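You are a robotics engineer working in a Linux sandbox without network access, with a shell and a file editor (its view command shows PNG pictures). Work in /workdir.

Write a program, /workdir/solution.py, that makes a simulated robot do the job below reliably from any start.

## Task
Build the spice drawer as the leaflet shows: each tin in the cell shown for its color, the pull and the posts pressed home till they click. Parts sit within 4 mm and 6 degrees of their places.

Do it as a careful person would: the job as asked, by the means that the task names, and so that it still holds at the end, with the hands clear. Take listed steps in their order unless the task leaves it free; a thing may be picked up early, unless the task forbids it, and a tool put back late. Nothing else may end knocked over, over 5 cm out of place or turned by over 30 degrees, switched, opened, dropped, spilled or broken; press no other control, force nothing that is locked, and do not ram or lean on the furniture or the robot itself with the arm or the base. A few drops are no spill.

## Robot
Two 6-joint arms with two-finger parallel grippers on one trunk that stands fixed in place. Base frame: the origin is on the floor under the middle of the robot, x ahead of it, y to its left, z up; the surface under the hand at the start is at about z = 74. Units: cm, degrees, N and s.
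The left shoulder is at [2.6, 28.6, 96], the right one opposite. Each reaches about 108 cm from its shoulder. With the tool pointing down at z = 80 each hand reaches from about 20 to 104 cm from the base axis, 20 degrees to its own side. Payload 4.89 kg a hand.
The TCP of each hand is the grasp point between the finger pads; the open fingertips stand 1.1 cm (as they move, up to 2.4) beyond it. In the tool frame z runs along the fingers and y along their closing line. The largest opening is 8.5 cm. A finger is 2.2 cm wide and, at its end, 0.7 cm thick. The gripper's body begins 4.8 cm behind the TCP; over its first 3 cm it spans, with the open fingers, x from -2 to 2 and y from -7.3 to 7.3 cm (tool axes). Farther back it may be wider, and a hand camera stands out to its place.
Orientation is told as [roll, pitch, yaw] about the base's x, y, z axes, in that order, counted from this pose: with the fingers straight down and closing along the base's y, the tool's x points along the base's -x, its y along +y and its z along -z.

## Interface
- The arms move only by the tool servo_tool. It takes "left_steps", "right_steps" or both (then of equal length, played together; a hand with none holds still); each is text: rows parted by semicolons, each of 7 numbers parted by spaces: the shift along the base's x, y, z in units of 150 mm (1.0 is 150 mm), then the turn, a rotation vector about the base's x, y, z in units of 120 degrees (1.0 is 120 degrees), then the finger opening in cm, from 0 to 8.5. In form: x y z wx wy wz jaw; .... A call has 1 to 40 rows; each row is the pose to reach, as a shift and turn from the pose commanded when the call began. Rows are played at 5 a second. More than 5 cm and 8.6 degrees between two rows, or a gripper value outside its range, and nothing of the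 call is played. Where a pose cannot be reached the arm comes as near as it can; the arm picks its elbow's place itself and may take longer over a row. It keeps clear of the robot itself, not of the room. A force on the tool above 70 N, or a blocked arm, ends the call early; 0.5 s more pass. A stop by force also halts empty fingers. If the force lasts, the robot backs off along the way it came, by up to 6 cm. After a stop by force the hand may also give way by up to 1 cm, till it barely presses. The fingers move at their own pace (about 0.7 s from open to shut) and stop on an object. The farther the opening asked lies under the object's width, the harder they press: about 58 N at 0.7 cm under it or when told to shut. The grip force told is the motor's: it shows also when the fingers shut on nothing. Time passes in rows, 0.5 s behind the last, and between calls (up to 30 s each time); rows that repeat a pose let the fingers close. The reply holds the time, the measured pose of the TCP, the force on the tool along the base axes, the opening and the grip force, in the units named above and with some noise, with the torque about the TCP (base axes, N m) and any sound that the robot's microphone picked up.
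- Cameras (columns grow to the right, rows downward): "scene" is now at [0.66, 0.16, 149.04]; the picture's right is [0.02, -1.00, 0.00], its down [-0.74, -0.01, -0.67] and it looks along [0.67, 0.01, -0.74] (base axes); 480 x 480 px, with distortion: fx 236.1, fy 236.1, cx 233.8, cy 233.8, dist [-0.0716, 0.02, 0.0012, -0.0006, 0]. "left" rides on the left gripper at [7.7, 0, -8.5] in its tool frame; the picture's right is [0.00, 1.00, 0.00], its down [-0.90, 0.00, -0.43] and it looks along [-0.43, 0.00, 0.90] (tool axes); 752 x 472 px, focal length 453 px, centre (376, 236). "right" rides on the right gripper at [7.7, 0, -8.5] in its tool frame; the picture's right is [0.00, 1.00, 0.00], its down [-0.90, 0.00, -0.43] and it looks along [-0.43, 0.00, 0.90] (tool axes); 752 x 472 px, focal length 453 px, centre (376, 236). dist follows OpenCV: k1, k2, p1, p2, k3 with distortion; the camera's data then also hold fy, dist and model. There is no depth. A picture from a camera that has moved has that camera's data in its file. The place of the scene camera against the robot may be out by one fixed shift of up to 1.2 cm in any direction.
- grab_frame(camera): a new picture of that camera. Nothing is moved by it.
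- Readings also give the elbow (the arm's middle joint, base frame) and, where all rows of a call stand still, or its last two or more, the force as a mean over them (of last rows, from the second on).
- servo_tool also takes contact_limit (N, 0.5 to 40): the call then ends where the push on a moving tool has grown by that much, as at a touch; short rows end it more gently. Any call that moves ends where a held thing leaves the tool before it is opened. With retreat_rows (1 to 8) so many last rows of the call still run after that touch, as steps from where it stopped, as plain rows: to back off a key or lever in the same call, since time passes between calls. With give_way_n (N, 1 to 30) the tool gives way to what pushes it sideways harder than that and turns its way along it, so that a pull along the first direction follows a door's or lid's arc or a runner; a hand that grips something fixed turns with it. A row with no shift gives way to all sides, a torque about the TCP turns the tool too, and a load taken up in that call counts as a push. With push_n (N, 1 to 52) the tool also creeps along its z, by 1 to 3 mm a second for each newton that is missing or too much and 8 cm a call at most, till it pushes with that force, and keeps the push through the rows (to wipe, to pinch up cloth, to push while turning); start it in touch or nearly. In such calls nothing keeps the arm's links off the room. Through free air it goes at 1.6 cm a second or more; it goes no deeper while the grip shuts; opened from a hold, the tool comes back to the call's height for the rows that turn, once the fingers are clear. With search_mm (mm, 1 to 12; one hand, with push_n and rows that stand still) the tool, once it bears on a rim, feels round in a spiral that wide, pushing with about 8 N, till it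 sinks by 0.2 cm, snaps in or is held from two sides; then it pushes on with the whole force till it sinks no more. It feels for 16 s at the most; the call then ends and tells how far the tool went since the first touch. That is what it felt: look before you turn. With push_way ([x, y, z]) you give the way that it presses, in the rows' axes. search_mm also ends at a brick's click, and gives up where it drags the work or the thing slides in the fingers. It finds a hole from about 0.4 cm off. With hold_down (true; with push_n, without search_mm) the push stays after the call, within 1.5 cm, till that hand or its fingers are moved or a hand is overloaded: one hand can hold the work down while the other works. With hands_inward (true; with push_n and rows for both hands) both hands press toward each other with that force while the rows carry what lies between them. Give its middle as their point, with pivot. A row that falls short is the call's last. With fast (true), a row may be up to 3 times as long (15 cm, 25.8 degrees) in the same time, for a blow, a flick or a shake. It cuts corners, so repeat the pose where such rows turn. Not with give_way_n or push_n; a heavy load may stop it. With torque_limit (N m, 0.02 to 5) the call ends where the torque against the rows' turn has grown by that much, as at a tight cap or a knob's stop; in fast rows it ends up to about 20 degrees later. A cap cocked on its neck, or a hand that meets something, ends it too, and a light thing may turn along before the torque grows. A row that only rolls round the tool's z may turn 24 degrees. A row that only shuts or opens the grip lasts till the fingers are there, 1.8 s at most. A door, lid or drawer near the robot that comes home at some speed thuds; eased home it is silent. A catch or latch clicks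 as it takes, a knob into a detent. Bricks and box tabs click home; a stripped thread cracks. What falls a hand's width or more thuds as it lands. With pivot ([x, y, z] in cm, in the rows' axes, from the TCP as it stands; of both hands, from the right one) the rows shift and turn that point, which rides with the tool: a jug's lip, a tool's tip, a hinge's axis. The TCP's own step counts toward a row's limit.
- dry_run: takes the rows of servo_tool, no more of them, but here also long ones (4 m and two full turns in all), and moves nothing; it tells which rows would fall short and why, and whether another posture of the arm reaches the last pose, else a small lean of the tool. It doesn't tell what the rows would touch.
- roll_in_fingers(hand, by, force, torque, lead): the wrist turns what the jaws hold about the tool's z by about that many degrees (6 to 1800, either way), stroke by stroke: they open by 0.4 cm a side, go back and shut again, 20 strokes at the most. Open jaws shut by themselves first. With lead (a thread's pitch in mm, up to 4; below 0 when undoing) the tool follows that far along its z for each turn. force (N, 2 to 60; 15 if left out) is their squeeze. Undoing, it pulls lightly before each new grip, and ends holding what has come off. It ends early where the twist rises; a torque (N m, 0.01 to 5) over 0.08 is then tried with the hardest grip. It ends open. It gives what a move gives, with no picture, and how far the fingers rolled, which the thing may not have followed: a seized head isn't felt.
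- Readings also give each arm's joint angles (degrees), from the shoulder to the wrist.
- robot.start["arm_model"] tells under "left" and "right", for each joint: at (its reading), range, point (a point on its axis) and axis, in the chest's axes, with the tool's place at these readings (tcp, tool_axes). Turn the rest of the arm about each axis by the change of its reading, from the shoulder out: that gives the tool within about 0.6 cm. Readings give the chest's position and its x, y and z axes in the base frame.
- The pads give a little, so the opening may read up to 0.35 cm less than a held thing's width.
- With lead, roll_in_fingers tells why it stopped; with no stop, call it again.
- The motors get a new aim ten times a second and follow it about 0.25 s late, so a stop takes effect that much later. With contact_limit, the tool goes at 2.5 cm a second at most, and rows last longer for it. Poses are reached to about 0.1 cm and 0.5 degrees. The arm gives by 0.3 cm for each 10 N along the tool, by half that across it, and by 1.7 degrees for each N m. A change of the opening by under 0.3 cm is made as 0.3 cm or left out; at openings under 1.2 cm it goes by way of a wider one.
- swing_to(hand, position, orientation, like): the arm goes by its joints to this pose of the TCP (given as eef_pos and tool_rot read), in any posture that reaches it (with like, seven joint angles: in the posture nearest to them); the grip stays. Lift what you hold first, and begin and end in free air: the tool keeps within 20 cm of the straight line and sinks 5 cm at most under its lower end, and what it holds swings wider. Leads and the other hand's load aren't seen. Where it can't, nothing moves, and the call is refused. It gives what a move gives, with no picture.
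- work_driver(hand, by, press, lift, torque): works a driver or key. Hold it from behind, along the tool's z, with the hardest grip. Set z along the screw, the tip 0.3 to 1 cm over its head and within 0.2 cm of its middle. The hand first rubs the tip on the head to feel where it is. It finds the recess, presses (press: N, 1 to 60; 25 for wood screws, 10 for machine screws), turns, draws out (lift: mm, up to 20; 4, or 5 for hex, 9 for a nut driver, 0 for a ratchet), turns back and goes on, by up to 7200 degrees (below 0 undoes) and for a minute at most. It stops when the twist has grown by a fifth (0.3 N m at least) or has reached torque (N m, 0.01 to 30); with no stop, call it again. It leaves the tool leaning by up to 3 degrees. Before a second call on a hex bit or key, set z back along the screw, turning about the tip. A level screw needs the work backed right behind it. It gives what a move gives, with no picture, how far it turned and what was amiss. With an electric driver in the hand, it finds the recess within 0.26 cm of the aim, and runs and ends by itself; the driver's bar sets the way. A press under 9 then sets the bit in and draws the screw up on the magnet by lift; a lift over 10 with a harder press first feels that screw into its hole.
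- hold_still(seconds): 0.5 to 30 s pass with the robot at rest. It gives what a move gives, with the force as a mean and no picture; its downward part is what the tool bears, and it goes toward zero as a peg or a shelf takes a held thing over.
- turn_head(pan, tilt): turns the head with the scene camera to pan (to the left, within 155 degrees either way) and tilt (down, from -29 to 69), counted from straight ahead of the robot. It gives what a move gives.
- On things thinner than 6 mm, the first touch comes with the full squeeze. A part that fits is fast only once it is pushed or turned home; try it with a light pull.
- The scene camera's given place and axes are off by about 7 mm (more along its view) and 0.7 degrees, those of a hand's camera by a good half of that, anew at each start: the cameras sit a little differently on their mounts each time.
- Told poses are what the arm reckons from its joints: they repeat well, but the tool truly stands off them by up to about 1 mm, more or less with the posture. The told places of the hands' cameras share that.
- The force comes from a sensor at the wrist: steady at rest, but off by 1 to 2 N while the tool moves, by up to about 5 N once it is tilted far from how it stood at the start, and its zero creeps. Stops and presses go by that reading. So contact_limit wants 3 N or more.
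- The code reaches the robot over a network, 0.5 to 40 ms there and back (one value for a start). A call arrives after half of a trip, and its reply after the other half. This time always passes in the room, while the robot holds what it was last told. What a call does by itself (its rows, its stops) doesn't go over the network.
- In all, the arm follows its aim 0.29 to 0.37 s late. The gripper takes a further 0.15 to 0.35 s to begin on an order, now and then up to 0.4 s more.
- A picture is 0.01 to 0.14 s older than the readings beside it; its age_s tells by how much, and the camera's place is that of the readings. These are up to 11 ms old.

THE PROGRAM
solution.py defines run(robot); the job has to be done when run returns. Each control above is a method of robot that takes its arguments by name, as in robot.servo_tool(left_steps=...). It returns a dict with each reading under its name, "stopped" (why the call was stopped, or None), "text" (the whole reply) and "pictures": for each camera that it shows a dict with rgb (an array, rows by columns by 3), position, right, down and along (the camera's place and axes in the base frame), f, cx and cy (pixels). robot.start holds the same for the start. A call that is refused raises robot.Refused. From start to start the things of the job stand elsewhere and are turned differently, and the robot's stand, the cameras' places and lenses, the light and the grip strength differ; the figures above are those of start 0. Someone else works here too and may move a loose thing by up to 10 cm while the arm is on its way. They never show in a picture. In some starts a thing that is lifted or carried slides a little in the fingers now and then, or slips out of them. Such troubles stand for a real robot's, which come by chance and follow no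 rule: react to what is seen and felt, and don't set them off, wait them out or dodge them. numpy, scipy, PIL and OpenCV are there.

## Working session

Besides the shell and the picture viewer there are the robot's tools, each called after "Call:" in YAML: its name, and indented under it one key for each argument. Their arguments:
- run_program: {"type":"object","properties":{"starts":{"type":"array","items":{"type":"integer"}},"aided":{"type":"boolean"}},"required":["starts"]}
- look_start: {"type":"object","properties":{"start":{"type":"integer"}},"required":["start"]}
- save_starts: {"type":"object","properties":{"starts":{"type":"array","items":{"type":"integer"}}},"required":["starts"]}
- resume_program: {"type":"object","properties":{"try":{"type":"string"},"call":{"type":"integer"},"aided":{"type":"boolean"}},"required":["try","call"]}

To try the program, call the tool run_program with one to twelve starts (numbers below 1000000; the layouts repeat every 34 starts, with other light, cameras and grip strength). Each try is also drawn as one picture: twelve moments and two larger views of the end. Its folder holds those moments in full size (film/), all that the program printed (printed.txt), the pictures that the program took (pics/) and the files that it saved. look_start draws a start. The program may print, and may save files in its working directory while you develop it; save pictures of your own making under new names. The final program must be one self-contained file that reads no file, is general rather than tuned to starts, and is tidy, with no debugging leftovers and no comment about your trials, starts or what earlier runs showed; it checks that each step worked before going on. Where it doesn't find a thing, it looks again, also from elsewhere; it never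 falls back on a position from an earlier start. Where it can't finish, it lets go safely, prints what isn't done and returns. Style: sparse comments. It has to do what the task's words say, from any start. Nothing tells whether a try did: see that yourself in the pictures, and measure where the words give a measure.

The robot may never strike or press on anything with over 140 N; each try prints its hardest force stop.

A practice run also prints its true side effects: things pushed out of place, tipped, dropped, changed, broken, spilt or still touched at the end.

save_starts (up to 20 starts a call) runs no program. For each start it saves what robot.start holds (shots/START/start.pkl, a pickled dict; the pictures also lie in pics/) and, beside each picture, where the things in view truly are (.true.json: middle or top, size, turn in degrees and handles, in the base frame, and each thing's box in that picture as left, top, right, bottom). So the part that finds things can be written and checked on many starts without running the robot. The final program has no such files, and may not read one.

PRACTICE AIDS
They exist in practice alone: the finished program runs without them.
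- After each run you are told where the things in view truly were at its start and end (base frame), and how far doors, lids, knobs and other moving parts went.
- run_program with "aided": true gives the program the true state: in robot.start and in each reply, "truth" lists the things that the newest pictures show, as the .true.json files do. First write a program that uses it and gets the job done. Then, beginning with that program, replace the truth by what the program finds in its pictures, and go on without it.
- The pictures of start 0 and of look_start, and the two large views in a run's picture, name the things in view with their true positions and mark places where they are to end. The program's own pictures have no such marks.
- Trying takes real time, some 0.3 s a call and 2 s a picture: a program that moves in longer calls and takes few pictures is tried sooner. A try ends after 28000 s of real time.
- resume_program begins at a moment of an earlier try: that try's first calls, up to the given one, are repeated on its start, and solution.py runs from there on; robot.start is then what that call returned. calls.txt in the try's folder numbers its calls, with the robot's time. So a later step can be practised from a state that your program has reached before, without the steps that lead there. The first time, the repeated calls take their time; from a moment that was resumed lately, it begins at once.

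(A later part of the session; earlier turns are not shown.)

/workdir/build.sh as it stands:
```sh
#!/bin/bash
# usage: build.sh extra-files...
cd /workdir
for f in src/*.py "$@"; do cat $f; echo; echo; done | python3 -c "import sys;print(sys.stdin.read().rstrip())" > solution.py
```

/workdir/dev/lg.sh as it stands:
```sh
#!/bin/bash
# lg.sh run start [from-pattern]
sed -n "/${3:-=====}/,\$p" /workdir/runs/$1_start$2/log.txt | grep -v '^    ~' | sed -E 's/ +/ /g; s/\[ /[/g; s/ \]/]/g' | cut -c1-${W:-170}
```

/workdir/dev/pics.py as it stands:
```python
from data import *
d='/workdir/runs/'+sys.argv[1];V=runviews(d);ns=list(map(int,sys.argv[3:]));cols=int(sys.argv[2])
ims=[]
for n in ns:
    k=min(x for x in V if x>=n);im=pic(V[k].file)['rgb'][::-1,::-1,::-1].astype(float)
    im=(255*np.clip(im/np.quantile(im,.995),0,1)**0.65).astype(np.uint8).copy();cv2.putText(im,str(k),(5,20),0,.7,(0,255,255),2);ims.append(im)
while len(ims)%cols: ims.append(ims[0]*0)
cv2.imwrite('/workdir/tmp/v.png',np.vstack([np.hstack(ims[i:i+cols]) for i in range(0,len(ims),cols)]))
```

Call:
run_program:
  starts: [125,128,131,107]

```text
start 125: the program ran to its end; ended at 1664 s after 960 calls; force stops 0; side effects: none; picture: runs/025_start125/film.png
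truly, at the start (base frame, cm): spice drawer box middle [76.1, 5.5, 77.1], turned -92.0 degrees; long divider middle [94.1, 4.8, 77.3], turned -96.0 degrees; long divider middle [97.7, 4.4, 77.3], turned -96.0 degrees; short divider middle [74.7, 45.0, 77.3], turned -14.0 degrees; short divider middle [73.8, 41.3, 77.3], turned -14.0 degrees; short divider middle [72.9, 37.6, 77.3], turned -14.0 degrees; slotted drawer front middle [77.4, 26.2, 80.6], turned -85.0 degrees; paprika tin middle [73.2, -31.7, 77.9], turned -62.0 degrees; basil tin middle [80.4, -22.2, 77.9], turned -96.0 degrees; curry tin middle [70.0, -22.5, 77.9], turned 15.0 degrees; salt tin middle [101.1, -24.1, 77.9], turned 96.0 degrees; gallery rail middle [87.3, -39.1, 76.1], turned 3.0 degrees; gallery rail middle [87.5, -43.3, 76.1], turned 3.0 degrees; edge pull middle [106.1, 39.1, 74.9], turned 121.0 degrees; rail post middle [90.7, -18.4, 78.1], turned -96.0 degrees; rail post middle [90.3, -22.6, 78.1], turned -96.0 degrees
truly, at the end (base frame, cm): spice drawer box middle [76.7, 5.6, 77.1], turned -92.0 degrees; long divider middle [73.3, 5.3, 77.5], turned -92.0 degrees; long divider middle [79.9, 5.0, 77.5], turned -92.0 degrees; short divider middle [76.7, 5.1, 77.5], turned -2.0 degrees; short divider middle [76.4, -1.4, 77.5], turned -2.0 degrees; short divider middle [76.9, 11.7, 77.5], turned -2.0 degrees; slotted drawer front middle [77.4, 20.6, 80.2], turned -92.0 degrees; paprika tin middle [77.2, 15.1, 78.7], turned -64.0 degrees; basil tin middle [83.5, 8.1, 78.7], turned -99.0 degrees; curry tin middle [70.0, 2.2, 78.7], turned 12.0 degrees; salt tin middle [76.3, -4.7, 78.7], turned 109.0 degrees; gallery rail middle [66.3, 5.5, 84.3], turned 88.0 degrees; gallery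 rail middle [87.0, 4.6, 84.3], turned 88.0 degrees; edge pull middle [77.4, 21.4, 85.2], turned -92.0 degrees; rail post middle [86.6, -6.3, 81.9], turned -91.0 degrees; rail post middle [87.5, 15.7, 81.9], turned -91.0 degrees
The spice drawer is built.

start 128: the program ran to its end; ended at 1342 s after 696 calls; force stops 0; side effects: sp paprika on the floor; picture: runs/025_start128/film.png
truly, at the start (base frame, cm): spice drawer box middle [76.4, 3.6, 77.1], turned -92.0 degrees; long divider middle [93.9, 0.2, 77.3], turned -88.0 degrees; long divider middle [97.5, 0.4, 77.3], turned -88.0 degrees; short divider middle [71.1, 45.5, 77.3], turned 33.0 degrees; short divider middle [73.2, 42.3, 77.3], turned 33.0 degrees; short divider middle [75.3, 39.2, 77.3], turned 33.0 degrees; slotted drawer front middle [74.2, 23.3, 80.6], turned -90.0 degrees; paprika tin middle [63.8, -32.5, 77.9], turned -20.0 degrees; basil tin middle [75.3, -19.0, 77.9], turned -114.0 degrees; curry tin middle [66.5, -18.4, 77.9], turned -15.0 degrees; salt tin middle [81.2, -27.8, 77.9], turned -84.0 degrees; gallery rail middle [82.9, -38.3, 76.1], turned -13.0 degrees; gallery rail middle [81.9, -42.4, 76.1], turned -13.0 degrees; edge pull middle [89.8, 39.6, 74.9], turned -39.0 degrees; slotted rest middle [74.2, 23.3, 75.2], turned 0.0 degrees; slotted rest middle [73.2, 42.3, 75.2], turned 33.0 degrees
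truly, at the end (base frame, cm): spice drawer box middle [69.3, 1.9, 77.1], turned -92.0 degrees; long divider middle [66.0, 1.5, 77.5], turned -92.0 degrees; long divider middle [72.6, 1.3, 77.5], turned -92.0 degrees; short divider middle [69.3, 1.5, 77.5], turned -2.0 degrees; short divider middle [69.6, 8.0, 77.5], turned -2.0 degrees; short divider middle [69.0, -5.1, 77.5], turned -2.0 degrees; slotted drawer front middle [70.0, 16.9, 80.2], turned -92.0 degrees; paprika tin middle [49.0, 13.0, 2.8], turned 100.0 degrees; basil tin middle [76.0, 4.4, 78.7], turned -117.0 degrees; curry tin middle [62.7, -1.7, 78.7], turned -17.0 degrees; salt tin middle [68.9, -8.4, 78.7], turned -86.0 degrees; gallery rail middle [82.9, -38.3, 76.1], turned -13.0 degrees; gallery rail middle [81.9, -42.4, 76.1], turned -13.0 degrees; edge pull middle [70.0, 17.7, 85.2], turned -92.0 degrees
Stopped: the red tin was not found. Not fitted: red tin, post, post, post, post, rail, rail.

start 131: the program ran to its end; ended at 1395 s after 866 calls; force stops 0; side effects: none; picture: runs/025_start131/film.png
truly, at the start (base frame, cm): spice drawer box middle [72.4, -1.5, 77.1], turned -94.0 degrees; long divider middle [89.8, -3.3, 77.3], turned -96.0 degrees; long divider middle [93.3, -3.6, 77.3], turned -96.0 degrees; short divider middle [73.5, 37.7, 77.3], turned 7.0 degrees; short divider middle [74.0, 33.9, 77.3], turned 7.0 degrees; short divider middle [74.4, 30.1, 77.3], turned 7.0 degrees; slotted drawer front middle [82.3, 20.6, 80.6], turned -99.0 degrees; paprika tin middle [63.2, -23.9, 77.9], turned -3.0 degrees; basil tin middle [80.5, -26.3, 77.9], turned -32.0 degrees; curry tin middle [98.2, -44.8, 77.9], turned -116.0 degrees; salt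 tin middle [68.3, -33.3, 77.9], turned -137.0 degrees; gallery rail middle [75.5, -42.4, 76.1], turned 2.0 degrees; gallery rail middle [75.6, -46.6, 76.1], turned 2.0 degrees; edge pull middle [98.1, 29.6, 74.9], turned 178.0 degrees; rail post middle [90.8, -22.5, 78.1], turned -99.0 degrees; rail post middle [90.1, -26.7, 78.1], turned -99.0 degrees
truly, at the end (base frame, cm): spice drawer box middle [72.3, -1.9, 77.1], turned -93.0 degrees; long divider middle [69.1, -2.2, 77.5], turned -93.0 degrees; long divider middle [75.7, -2.6, 77.5], turned -93.0 degrees; short divider middle [72.7, 4.2, 77.5], turned -3.0 degrees; short divider middle [72.3, -2.4, 77.5], turned -3.0 degrees; short divider middle [72.0, -9.0, 77.5], turned -3.0 degrees; slotted drawer front middle [73.1, 13.1, 80.2], turned -93.0 degrees; paprika tin middle [72.9, 7.6, 78.7], turned -6.0 degrees; basil tin middle [79.1, 0.6, 78.7], turned -34.0 degrees; curry tin middle [65.5, -5.3, 78.7], turned -120.0 degrees; salt tin middle [71.8, -12.2, 78.7], turned -140.0 degrees; gallery rail middle [82.7, -2.9, 84.3], turned 87.0 degrees; gallery rail middle [61.9, -1.9, 84.3], turned 87.0 degrees; edge pull middle [73.2, 13.9, 85.2], turned -93.0 degrees; rail post middle [61.4, -12.8, 81.9], turned -93.0 degrees
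The spice drawer is built.

start 107: the program ran to its end; ended at 1026 s after 614 calls; force stops 0; side effects: none; picture: runs/025_start107/film.png
truly, at the start (base frame, cm): spice drawer box middle [69.0, 4.2, 77.1], turned -93.0 degrees; long divider middle [89.3, 2.7, 77.3], turned -94.0 degrees; long divider middle [92.8, 2.4, 77.3], turned -94.0 degrees; short divider middle [72.5, 43.1, 77.3], turned 5.0 degrees; short divider middle [72.8, 39.3, 77.3], turned 5.0 degrees; short divider middle [73.2, 35.5, 77.3], turned 5.0 degrees; slotted drawer front middle [70.6, 25.4, 80.6], turned -88.0 degrees; paprika tin middle [66.7, -20.9, 77.9], turned 85.0 degrees; basil tin middle [67.7, -29.6, 77.9], turned -87.0 degrees; curry tin middle [84.1, -18.0, 77.9], turned 3.0 degrees; salt tin middle [70.7, -49.1, 77.9], turned 150.0 degrees; gallery rail middle [74.4, -37.5, 76.1], turned 2.0 degrees; gallery rail middle [74.5, -41.7, 76.1], turned 2.0 degrees; edge pull middle [91.1, 23.8, 74.9], turned 148.0 degrees; rail post middle [76.2, -19.8, 78.1], turned -90.0 degrees; rail post middle [76.3, -24.0, 78.1], turned -90.0 degrees
truly, at the end (base frame, cm): spice drawer box middle [69.3, 4.0, 77.1], turned -93.0 degrees; long divider middle [66.0, 3.6, 77.5], turned -93.0 degrees; long divider middle [72.6, 3.3, 77.5], turned -93.0 degrees; short divider middle [69.6, 10.1, 77.5], turned -3.0 degrees; short divider middle [69.3, 3.5, 77.5], turned -3.0 degrees; short divider middle [68.9, -3.1, 77.5], turned -3.0 degrees; slotted drawer front middle [70.0, 18.9, 80.2], turned -93.0 degrees; paprika tin middle [66.7, -20.9, 77.9], turned 85.0 degrees; basil tin middle [67.7, -29.6, 77.9], turned -87.0 degrees; curry tin middle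 [84.1, -18.0, 77.9], turned 3.0 degrees; salt tin middle [70.7, -49.1, 77.9], turned 150.0 degrees; gallery rail middle [74.4, -37.5, 76.1], turned 2.0 degrees; gallery rail middle [74.5, -41.7, 76.1], turned 2.0 degrees; edge pull middle [83.9, 23.1, 74.9], turned -154.0 degrees; rail post middle [76.3, -24.0, 78.1], turned -90.0 degrees; rail post middle [76.3, -28.2, 78.1], turned -90.0 degrees
Stopped: no arm can bring the pull to its place. Not fitted: blue tin, yellow tin, green tin, red tin, post, post, post, post, rail, rail, pull.
```

```bash
cd /workdir; for s in 125 128 131 107; do echo "== $s"; dev/lg.sh 025 $s | grep -E "TILT|  left|^ left|STUCK|TROUBLE|pressed on|SLID|found|hunt" | cut -c1-120 | tr '\n' '|' | sed 's/long divider/LD/g; s/short divider/SD/g'; echo; done
```

```text
== 125
TILT LD -4.8| left 5.19| left 4.71| left 5.05|TROUBLE the LD would not go in| left -0.01|TROUBLE the LD is not where it was|TILT LD 4.3| left 1.49|TROUBLE the LD would not go in| left 0.01|TILT SD -4.7| left 2.34|TROUBLE the SD would not go in|TILT SD 4.9| left 4.88| left 4.75| left 4.66|TROUBLE the SD would not go in| left -0.0|TILT SD 3.0| left 2.38| STUCK [-0.3 0.7 -1.4]| pressed on -6.550000000000001 0 0.05| pressed on 6.550000000000001 0 0.0| left 0.02|TILT front -2.1| left -0.02|TILT pull shift| left 0.26| pressed on 0 50 0.11| left -0.01| left 0.01| left -0.0| left -0.02| left 0.14| left 0.13| left 1.38| left 0.13| left 0.12|TILT rail -4.0| left 0.26| pressed on -9.0 0 0.01| pressed on 9.0 0 0.06|TILT rail 4.0| left 0.09|
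== 128
TILT LD 3.6| left 2.21|TROUBLE the LD would not go in|TROUBLE the LD slipped out of the fingers|hunt LD ['#151', '#153', '#155'] q 0.56 off 0.4 [91.39 -0.19 77.27] [0. -0.02 1.]|found LD [91.39 -0.19 77.3] [92.39 -0. -0.]| left 0.03|TILT LD -4.7| left 3.36|TROUBLE the LD would not go in| left 3.41|TROUBLE the LD would not go in| left 0.04|TILT SD 4.3| left 5.0| left 3.54|TROUBLE the SD would not go in| left 0.02|TILT SD 2.8| left 0.04|TILT SD 4.6| left 0.04|TILT front -1.6| left -0.0|TILT pull shift| left 0.14| left 0.01| left -0.01| left -0.02|TROUBLE the red tin slipped out of the fingers|hunt red tin ['#629', '#631', '#634'] q 0.26 off 11.5 [69.21 4.6 79.88] [0. -1. 0.02]|hunt red tin ['#636', '#638', '#640'] q 0.23 off 0.0 [69.23 4.61 80.15] [0. 1. -0.03]|hunt red tin ['#661', '#663', '#665'] q 0.22 off 13.9 [69.14 4.62 79.83] [0. 1. 0.01]|hunt red tin ['#667', '#669', '#671'] q 0.22 off 0.2 [69.04 4.83 80.31] [0. 1. 0.01]|hunt red tin ['#690', '#692', '#694'] q 0.29 off 0.6 [68.68 4.51 80.11] [0. -1. -0.]|Stopped: the red tin was not found. Not fitted: red tin, post, post, post, post, rail, rail.|
== 131
TILT LD 4.8| left 2.65|TROUBLE the LD would not go in| left -0.0|TILT LD -3.5| left 3.34|TROUBLE the LD would not go in| left 0.01|TILT SD -4.2| left 3.8|TROUBLE the SD would not go in|TILT SD -4.5| left 2.35|TROUBLE the SD would not go in| left 0.04| left 0.02|TILT SD -3.9| left 3.81|TROUBLE the SD would not go in| SLID| left 3.44|TROUBLE the SD would not go in| SLID| left 0.05|TILT front 1.4| left -0.05|TILT pull shift| left 0.44| left -0.0| left 0.04| left 0.05| left -0.0| left 0.14| left 0.14| left 0.12| left 0.13|TILT rail 4.0| left -0.03|TILT rail -4.3| left 0.1|
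== 107
TILT LD -4.9| left 2.65|TROUBLE the LD would not go in| left -0.02|TILT LD -3.2| left 3.6|TROUBLE the LD would not go in| left 0.0|TILT SD 4.6| left 4.56| left 4.87| left 4.56|TROUBLE the SD would not go in| left 0.0|TILT SD -4.8| left 2.34|TROUBLE the SD would not go in|TILT SD 4.6| left -0.02| left -0.01|TILT front 2.4| left -0.07|TILT pull shift|TROUBLE the pull slipped out of the fingers|hunt pull ['#479', '#481', '#484'] q 0.63 off 2.9 [83.9 23.17 75.] [0.02 -0.03 1.]|found pull [83.9 23.17 74.92] [116.13 -0. -0.]|TROUBLE no arm can bring the pull to its place|TROUBLE no arm can bring the pull to its place|TROUBLE no arm can bring the pull to its place|TROUBLE no arm can bring the pull to its place|TROUBLE no arm can bring the pull to its place|TROUBLE no arm can bring the pull to its place|TROUBLE no arm can bring the pull to its place|TROUBLE no arm can bring the pull to its place|
```

View /workdir/runs/025_start128/film.png

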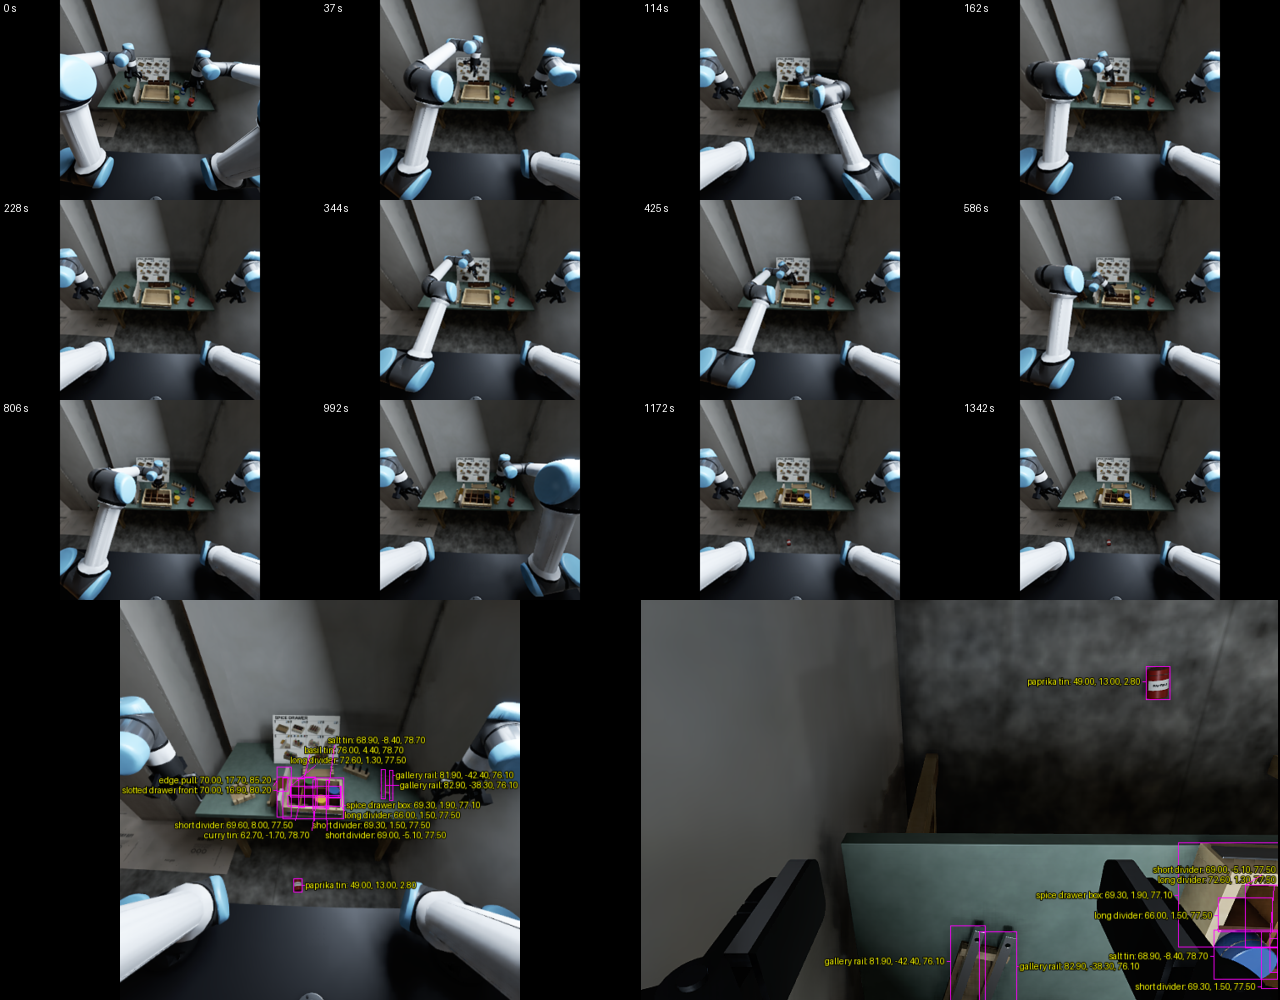

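```bash
cd /workdir && grep -n "===== red" runs/025_start128/log.txt | head -2; sed -n '/===== red/,/TROUBLE/p' runs/025_start128/log.txt | sed -E 's/ +/ /g' | cut -c1-220 | head -30; echo; sed -n '/===== pull/,/TROUBLE/p' runs/025_start107/log.txt | sed -E 's/ +/ /g' | cut -c1-220 | head -16; cat dev/trace.py
```

```text
835:===== red tin
===== red tin
chose red tin right 0.0 w 5.6 grip [0. 0. 0.06] [-75. -0. 0.] at [-75. 0. 0.] 7.8 0
 ~602 t: 1072.1 r [ 64.8 -29.66 93.58] [-59.8 -0.3 0. ] e [0.05 0.37] F [-0.4 -0.1 -0.8] M [ 0.03 -0.05 -0.01] w 8.53 
 ~603 t: 1073.4 r [ 63.88 -32.53 93.82] [-75.1 0.3 -0.2] e [0.05 0.37] F [-0.1 -0.4 -0.3] M [0.05 0. 0. ] w 8.53 
sight red tin #604 q 0.67 n 62 [-0.05 0.09 0. ]
 ~605 t: 1075.5 r [ 63.74 -32.44 85.29] [-74.6 -0.2 0.1] e [0.07 0.46] F [0.6 0.1 0.3] M [0.01 0.11 0.01] w 7.8 
 ~606 t: 1077.8 r [ 63.8 -32.43 81.88] [-75.1 -0.2 0. ] e [0.04 0.22] F [ 0.3 -0.6 0. ] M [0.11 0.04 0.01] w 7.8 {'contact_limit': 5} 
 ~607 t: 1079.8 r [ 63.8 -32.43 81.9 ] [-75.1 -0.2 0.1] e [0.02 0.1 ] F [ 0. -0.6 0.1] M [ 0.1 -0.01 0.01] w 5.51 
 ~608 t: 1081.1 r [ 63.79 -32.46 83.66] [-75.1 -0.2 0. ] e [0.05 0.1 ] F [-0.1 0.1 -1.4] M [ 0.01 -0.01 -0.01] w 5.51 
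 ~609 t: 1083.8 r [67.76 -6.82 95.88] [-76.9 0.1 -0.1] e [11.21 0.64] F [-0.3 -0.5 -1. ] M [ 0.1 -0.03 -0.01] w 0.0 heard: thud, thud | stopped in row 10 (right hand): the held thing left the tool; the commanded pose is 
TROUBLE the red tin slipped out of the fingers

===== pull
chose pull left 1.5 w 3.8 grip [0. 0. 1.] [180. -0. 0.] at [-121.87 0. 0. ] 5.8 0
 ~450 t: 754.2 l [91.08 23.94 88.87] [-121.5 -0.4 -0.2] e [0.05 0.58] F [ 0.5 -0.4 -0.2] M [0.05 0.05 0. ] w 8.51 
sight pull #451 q 0.44 n 54 [-0.11 0.01 -0.2 ]
 ~452 t: 756.5 l [91.02 23.77 79.57] [-121.9 0.3 0. ] e [0.05 0.35] F [ 0.4 -0.7 0. ] M [0.12 0.05 0.01] w 5.8 
 ~453 t: 758.5 l [90.99 23.79 76.86] [-122.4 0.3 0. ] e [0.02 0.44] F [ 0.5 -0.6 0.1] M [0.11 0.06 0.02] w 5.8 {'contact_limit': 5} 
 ~454 t: 760.5 l [90.99 23.8 76.88] [-122.5 0.2 0.1] e [0.02 0.17] F [ 0.4 -0.1 0.2] M [0.09 0.05 0.01] w 3.81 
 ~455 t: 761.7 l [91.01 23.8 78.66] [-122.5 0.2 0.1] e [0.03 0. ] F [ 0.1 -0.7 -0.9] M [0.12 0. 0. ] w 3.81 
TILT pull shift
 ~456 t: 763.9 l [84.25 20. 91.64] [-84.2 0.1 0.2] e [16.76 80.93] F [ 0.8 -0.6 -0.3] M [0.1 0.1 0. ] w 0.0 heard: thud | stopped in row 8 (left hand): the held thing left the tool; the commanded pose is now the measured
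TROUBLE the pull slipped out of the fingers
===== pull
TROUBLE no arm can bring the pull to its place
===== pull
TROUBLE no arm can bring the pull to its place
===== pull
import builtins,time,traceback,pickle
np.set_printoptions(precision=2, suppress=True, linewidth=250)
_log=open('log.txt','w');_n=[0];_views=[];_m={}
def note(*a): builtins.print(*a,file=_log,flush=True)
def print(*a): note(*a);builtins.print(*a)
def note_view(v):
    v.number='#%d'%(_n[0]+1);_n[0]+=1;_views.append((_n[0],v.camera.name,v.camera.error.copy(),v.fingers,v.tone));_m[v.camera.name]=(v.camera.bias_turn,v.camera.bias_shift);pickle.dump(_m,open('mounts.pkl','wb'));pickle.dump(_views,open('views.pkl','wb'))
def trace(arm, T, options):
    _n[0]+=1
    extra = [l for l in arm.text.split('\n') if not l.startswith(('t:', 'left_', 'right_', 'chest', 'head', 'left joints', 'right joints'))]
    t=[l for l in arm.text.split('\n') if l.startswith('t:')]
    note('    ~%d'%_n[0],t[0] if t else '', arm.name[0], arm.now[:3, 3], angles(arm.now @ DOWN).round(1), 'e',np.round(gap(arm.now,T),2), 'F', arm.force, 'M', arm.torque, 'w', arm.width, options or '', ' | '.join(extra).replace("the force on the tool changed by as much as was asked; the commanded pose now lies on the row's line, as far along as the tool got",'touch'))
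```

```bash
cd /workdir && python3 dev/pics.py 025_start107 2 479 481 484
```

```text
(no output)
```

View /workdir/tmp/v.png

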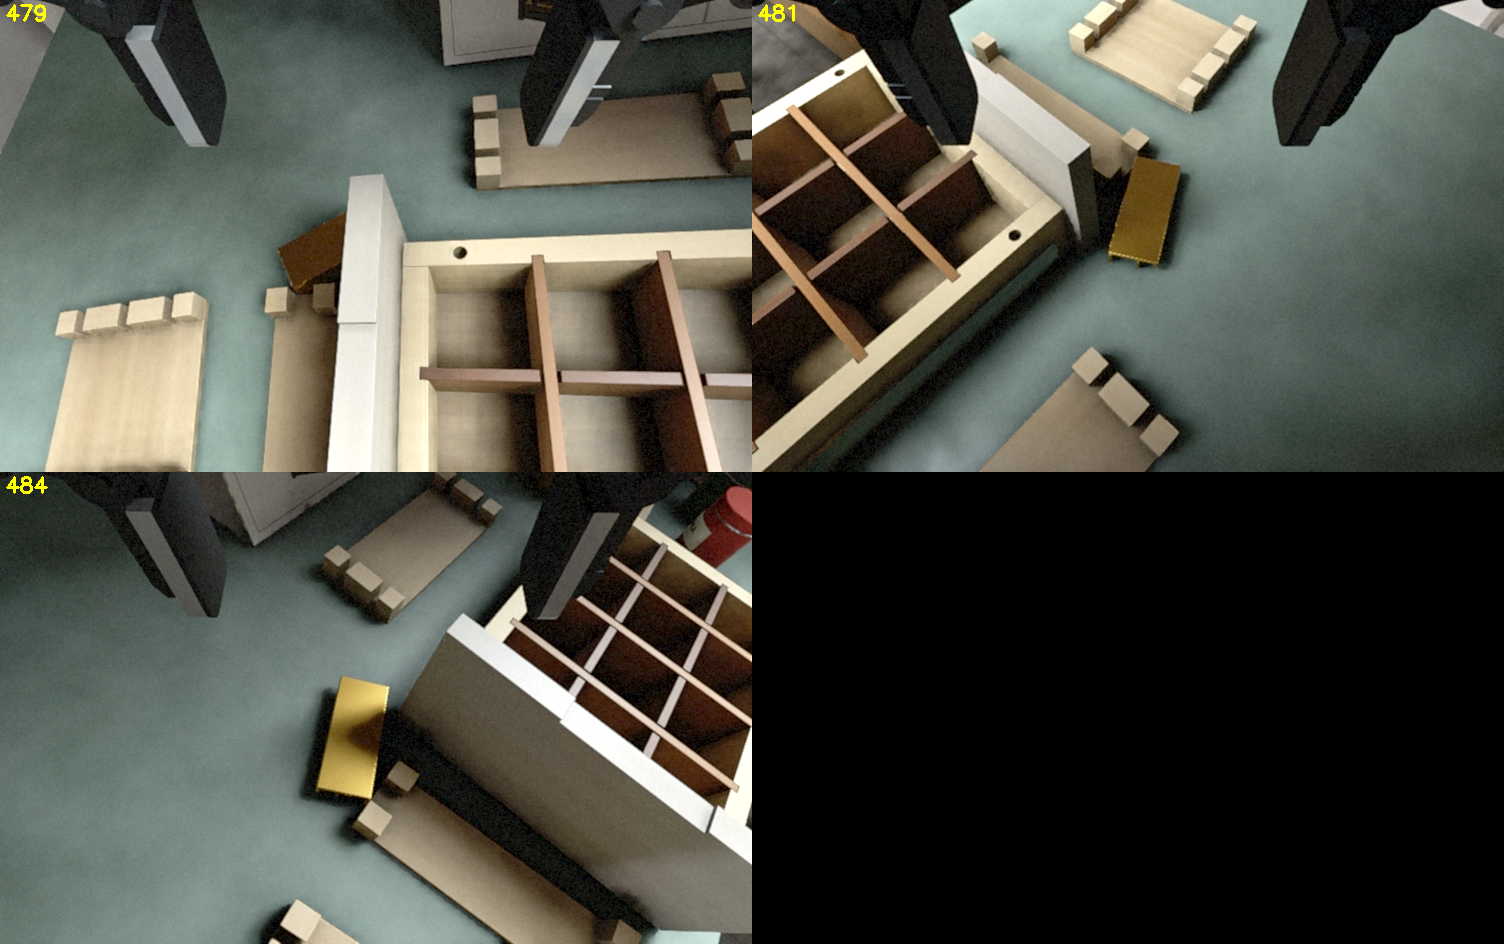

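```bash
cd /workdir && cat dev/slip.py | head -40; for d in runs/0*; do f=$d/log.txt; [ -f $f ] || continue; if grep -q "left the tool" $f; then echo "$(basename $d) forced=$(grep -c 'FORCED\|DROP' $f) $(awk '/=====/{p=$0} /left the tool/{print p, $0}' $f | sed -E 's/ +/ /g; s/F \[.*heard/heard/; s/\(.*//' | cut -c1-150 | tr '\n' '|') => $(tail -3 $f | grep -E 'built|Stopped' | cut -c1-50)$(grep -E 'built|Stopped' $f | cut -c1-40)"; fi; done; ls runs | wc -l
```

```text
DROPS = {"long": .5, "short": .5, "front": 0, "pull": .7, "tin": .5, "post": .5, "rail": .6}
_carry = Job.carry
def carry(self, move, goals):
    if self.drop_now:
        self.drop_now = False
        arm = move.arm
        goals = list(goals)
        path = goals and self.carrier(move).route(arm.now, goals[0], move.width)
        if path:
            path = path + [path[-1]] * 8
            n = int(self.rng.integers(1, 6))
            rows = [arm.row(T) for T in path[:n + 3]]
            text = "; ".join(" ".join("%.6f" % v for v in (*r[:3] / 15, *r[3:] / 120, 0 if k < n - 1 else min(8.5, move.width + 0.6))) for k, r in enumerate(rows))
            arm.read(arm.robot.servo_tool(**{arm.name + "_steps": text})); trace(arm, arm.now, {})
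            arm.play([arm.now] * 5, min(8.5, move.width + 0.6))
            arm.grip(0)
            note("DROP", move.shape.name, n, arm.now[:3, 3])
            self.check_hold(move)
    _carry(self, move, goals)
Job.carry = carry
_fit = Job.fit
def fit(self, holds):
    part = holds[0].part
    if id(part) not in self.seen:
        self.seen.add(id(part))
        self.drop_now = self.rng.uniform() < [v for k, v in DROPS.items() if k in part.shape.name][0]
    _fit(self, holds)
Job.fit = fit
_choose2 = Job.choose
def choose(self, shape, seat):
    try: return _choose2(self, shape, seat)
    except Trouble:
        self.nones += 1
        if self.nones > 2: raise Giveup("no plan")
        raise
Job.choose = choose
class Giveup(Exception): pass
def build(self):
    self.drop_now, self.seen = False, set()
    self.look_round()
013_start19 forced=0 ===== long divider ~69 t: 137.9 r [ 65.19 -53.98 93.19] [39.8 0.2 0.2] e [14.09 4.59] F [ 0.3 0.5 -0.6] M [-0.1 0.05 0. ] w 0.0 stopped in row 5 | => 
017_start21 forced=0 ===== short divider ~96 t: 192.0 l [71.53 33.52 97.36] [-9.9 -0.1 0.1] e [29.52 77.29] heard: thud | stopped in row 6 | => The spice drawer is built.The spice drawer is built.
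017_start33 forced=0 ===== post ~394 t: 697.0 r [ 81.71 -12.27 93.07] [85.8 0.2 -0.1] e [3.15 0.37] heard: thud | stopped in row 9 | => Stopped: the post is not where it was. Not fitted:Stopped: the post is not where it was. N
019_start21 forced=1 ===== short divider ~262 t: 474.2 l [71.53 24.22 97.33] [-19.3 0.3 0.3] e [19.92 67.88] heard: thud | stopped in row 7 | => 
020_start47 forced=0 ===== rail ~455 t: 730.2 r [ 66.96 -48.83 79.52] [-14.5 -0. 0. ] e [0.1 0. ] F [ 0.7 0.8 -0.7] M [-0.14 0.09 0.01] w 0.0 stopped in row 3 | => The spice drawer is built.The spice drawer is built.
021_start53 forced=0 ===== pull ~202 t: 360.5 r [ 87.07 -35.69 88.06] [-96.1 6.2 0.1] e [28.72 49.91] F [ 0. 0. -0.3] M [-0.01 -0.02 -0.03] w 0.0 stopped in row 5 | => The spice drawer is built.The spice drawer is built.
021_start54 forced=0 ===== short divider ~144 t: 283.2 l [67.74 37.02 83.32] [25.6 0.2 -0.1] e [0.04 0. ] F [-0.2 -0.9 0.5] M [ 0.12 -0.01 0.01] w 0.0 stopped in row 5 |===== rail ~492 t: 851.2 r [ 86. -38.3 90.51] [ 5.4 -0. -0.3] e [34.92 85.71] F [ 1.3 -0.3 -0.1] M [0.05 0.19 0. ] w 0.0 stopped in row 5 | => The spice drawer is built.The spice drawer is built.
023_start103 forced=0 ===== blue tin ~246 t: 430.9 r [ 72.16 -27.11 87.97] [-75. -0.1 -0.1] e [35.72 7.3 ] F [-0.4 -0.5 -0.3] M [ 0.09 -0.04 -0.02] w 1.09 stopped in row 2 | => The spice drawer is built.The spice drawer is built.
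023_start123 forced=0 ===== pull ~191 t: 341.4 l [81.7 18.34 87.97] [-87.3 -0.1 -0.1] e [26.72 0.33] heard: thud | stopped in row 6 | => The spice drawer is built.The spice drawer is built.
025_start107 forced=0 ===== pull ~456 t: 763.9 l [84.25 20. 91.64] [-84.2 0.1 0.2] e [16.76 80.93] heard: thud | stopped in row 8 | => Stopped: no arm can bring the pull to its place. NStopped: no arm can bring the pull to it
025_start128 forced=0 ===== long divider ~128 t: 269.3 l [91.22 2.47 83.07] [92.4 21.9 0.4] e [0.11 0.1 ] F [-2.3 1.3 0.4] M [-0.14 -0.3 0.17] w 0.0 stopped in row 5 |===== red tin ~609 t: 1083.8 r [67.76 -6.82 95.88] [-76.9 0.1 -0.1] e [11.21 0.64] heard: thud, thud | stopped in row 10 | => Stopped: the red tin was not found. Not fitted: reStopped: the red tin was not found. Not 
108
```

```bash
cd /workdir && ./build.sh dev/trace.py dev/tb.py && cat dev/tb.py && cat > dev/sum.sh <<'EOF'
#!/bin/bash
# sum.sh run : one line of events per start
for d in /workdir/runs/$1_start*; do
  echo "${d##*start}: $(awk '/=====/{p=$2" "$3} /STUCK|TROUBLE|pressed on|SLID|sweep 0 |Traceback/{print p": "$0} /  left /{if ($2>0.5 || $2<-0.3) print p": "$0}' $d/log.txt | sed -E 's/ +/ /g; s/long divider/LD/g; s/short divider/SD/g' | cut -c1-70 | tr '\n' '|')"
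done
EOF
chmod +x dev/sum.sh
```

```text
_run = run
def run(robot):
    try: _run(robot)
    except Exception:
        note(traceback.format_exc()); raise
_dumps = []
def _state(job):
    return dict(table=job.table, leaflet=job.leaflet, plan=job.plan, things=[(t.shape.name, t.pose, t.home, t.at_home, t.seat) for t in job.things],
                arms=[a.now for a in job.arms], busy=job.busy and job.busy.name, survey=[v.number for v in job.views], n=_n[0])
def _dump(kind, job, **k):
    _dumps.append(dict(kind=kind, **_state(job), **k)); pickle.dump(_dumps, open('states.pkl', 'wb'))
_choose, _hunt = Job.choose, Job.hunt
def choose(self, shape, seat):
    _dump('choose', self, shape=shape.name, seat=seat); return _choose(self, shape, seat)
def hunt(self, part):
    _dump('hunt', self, part=self.things.index(part)); return _hunt(self, part)
Job.choose, Job.hunt = choose, hunt
```

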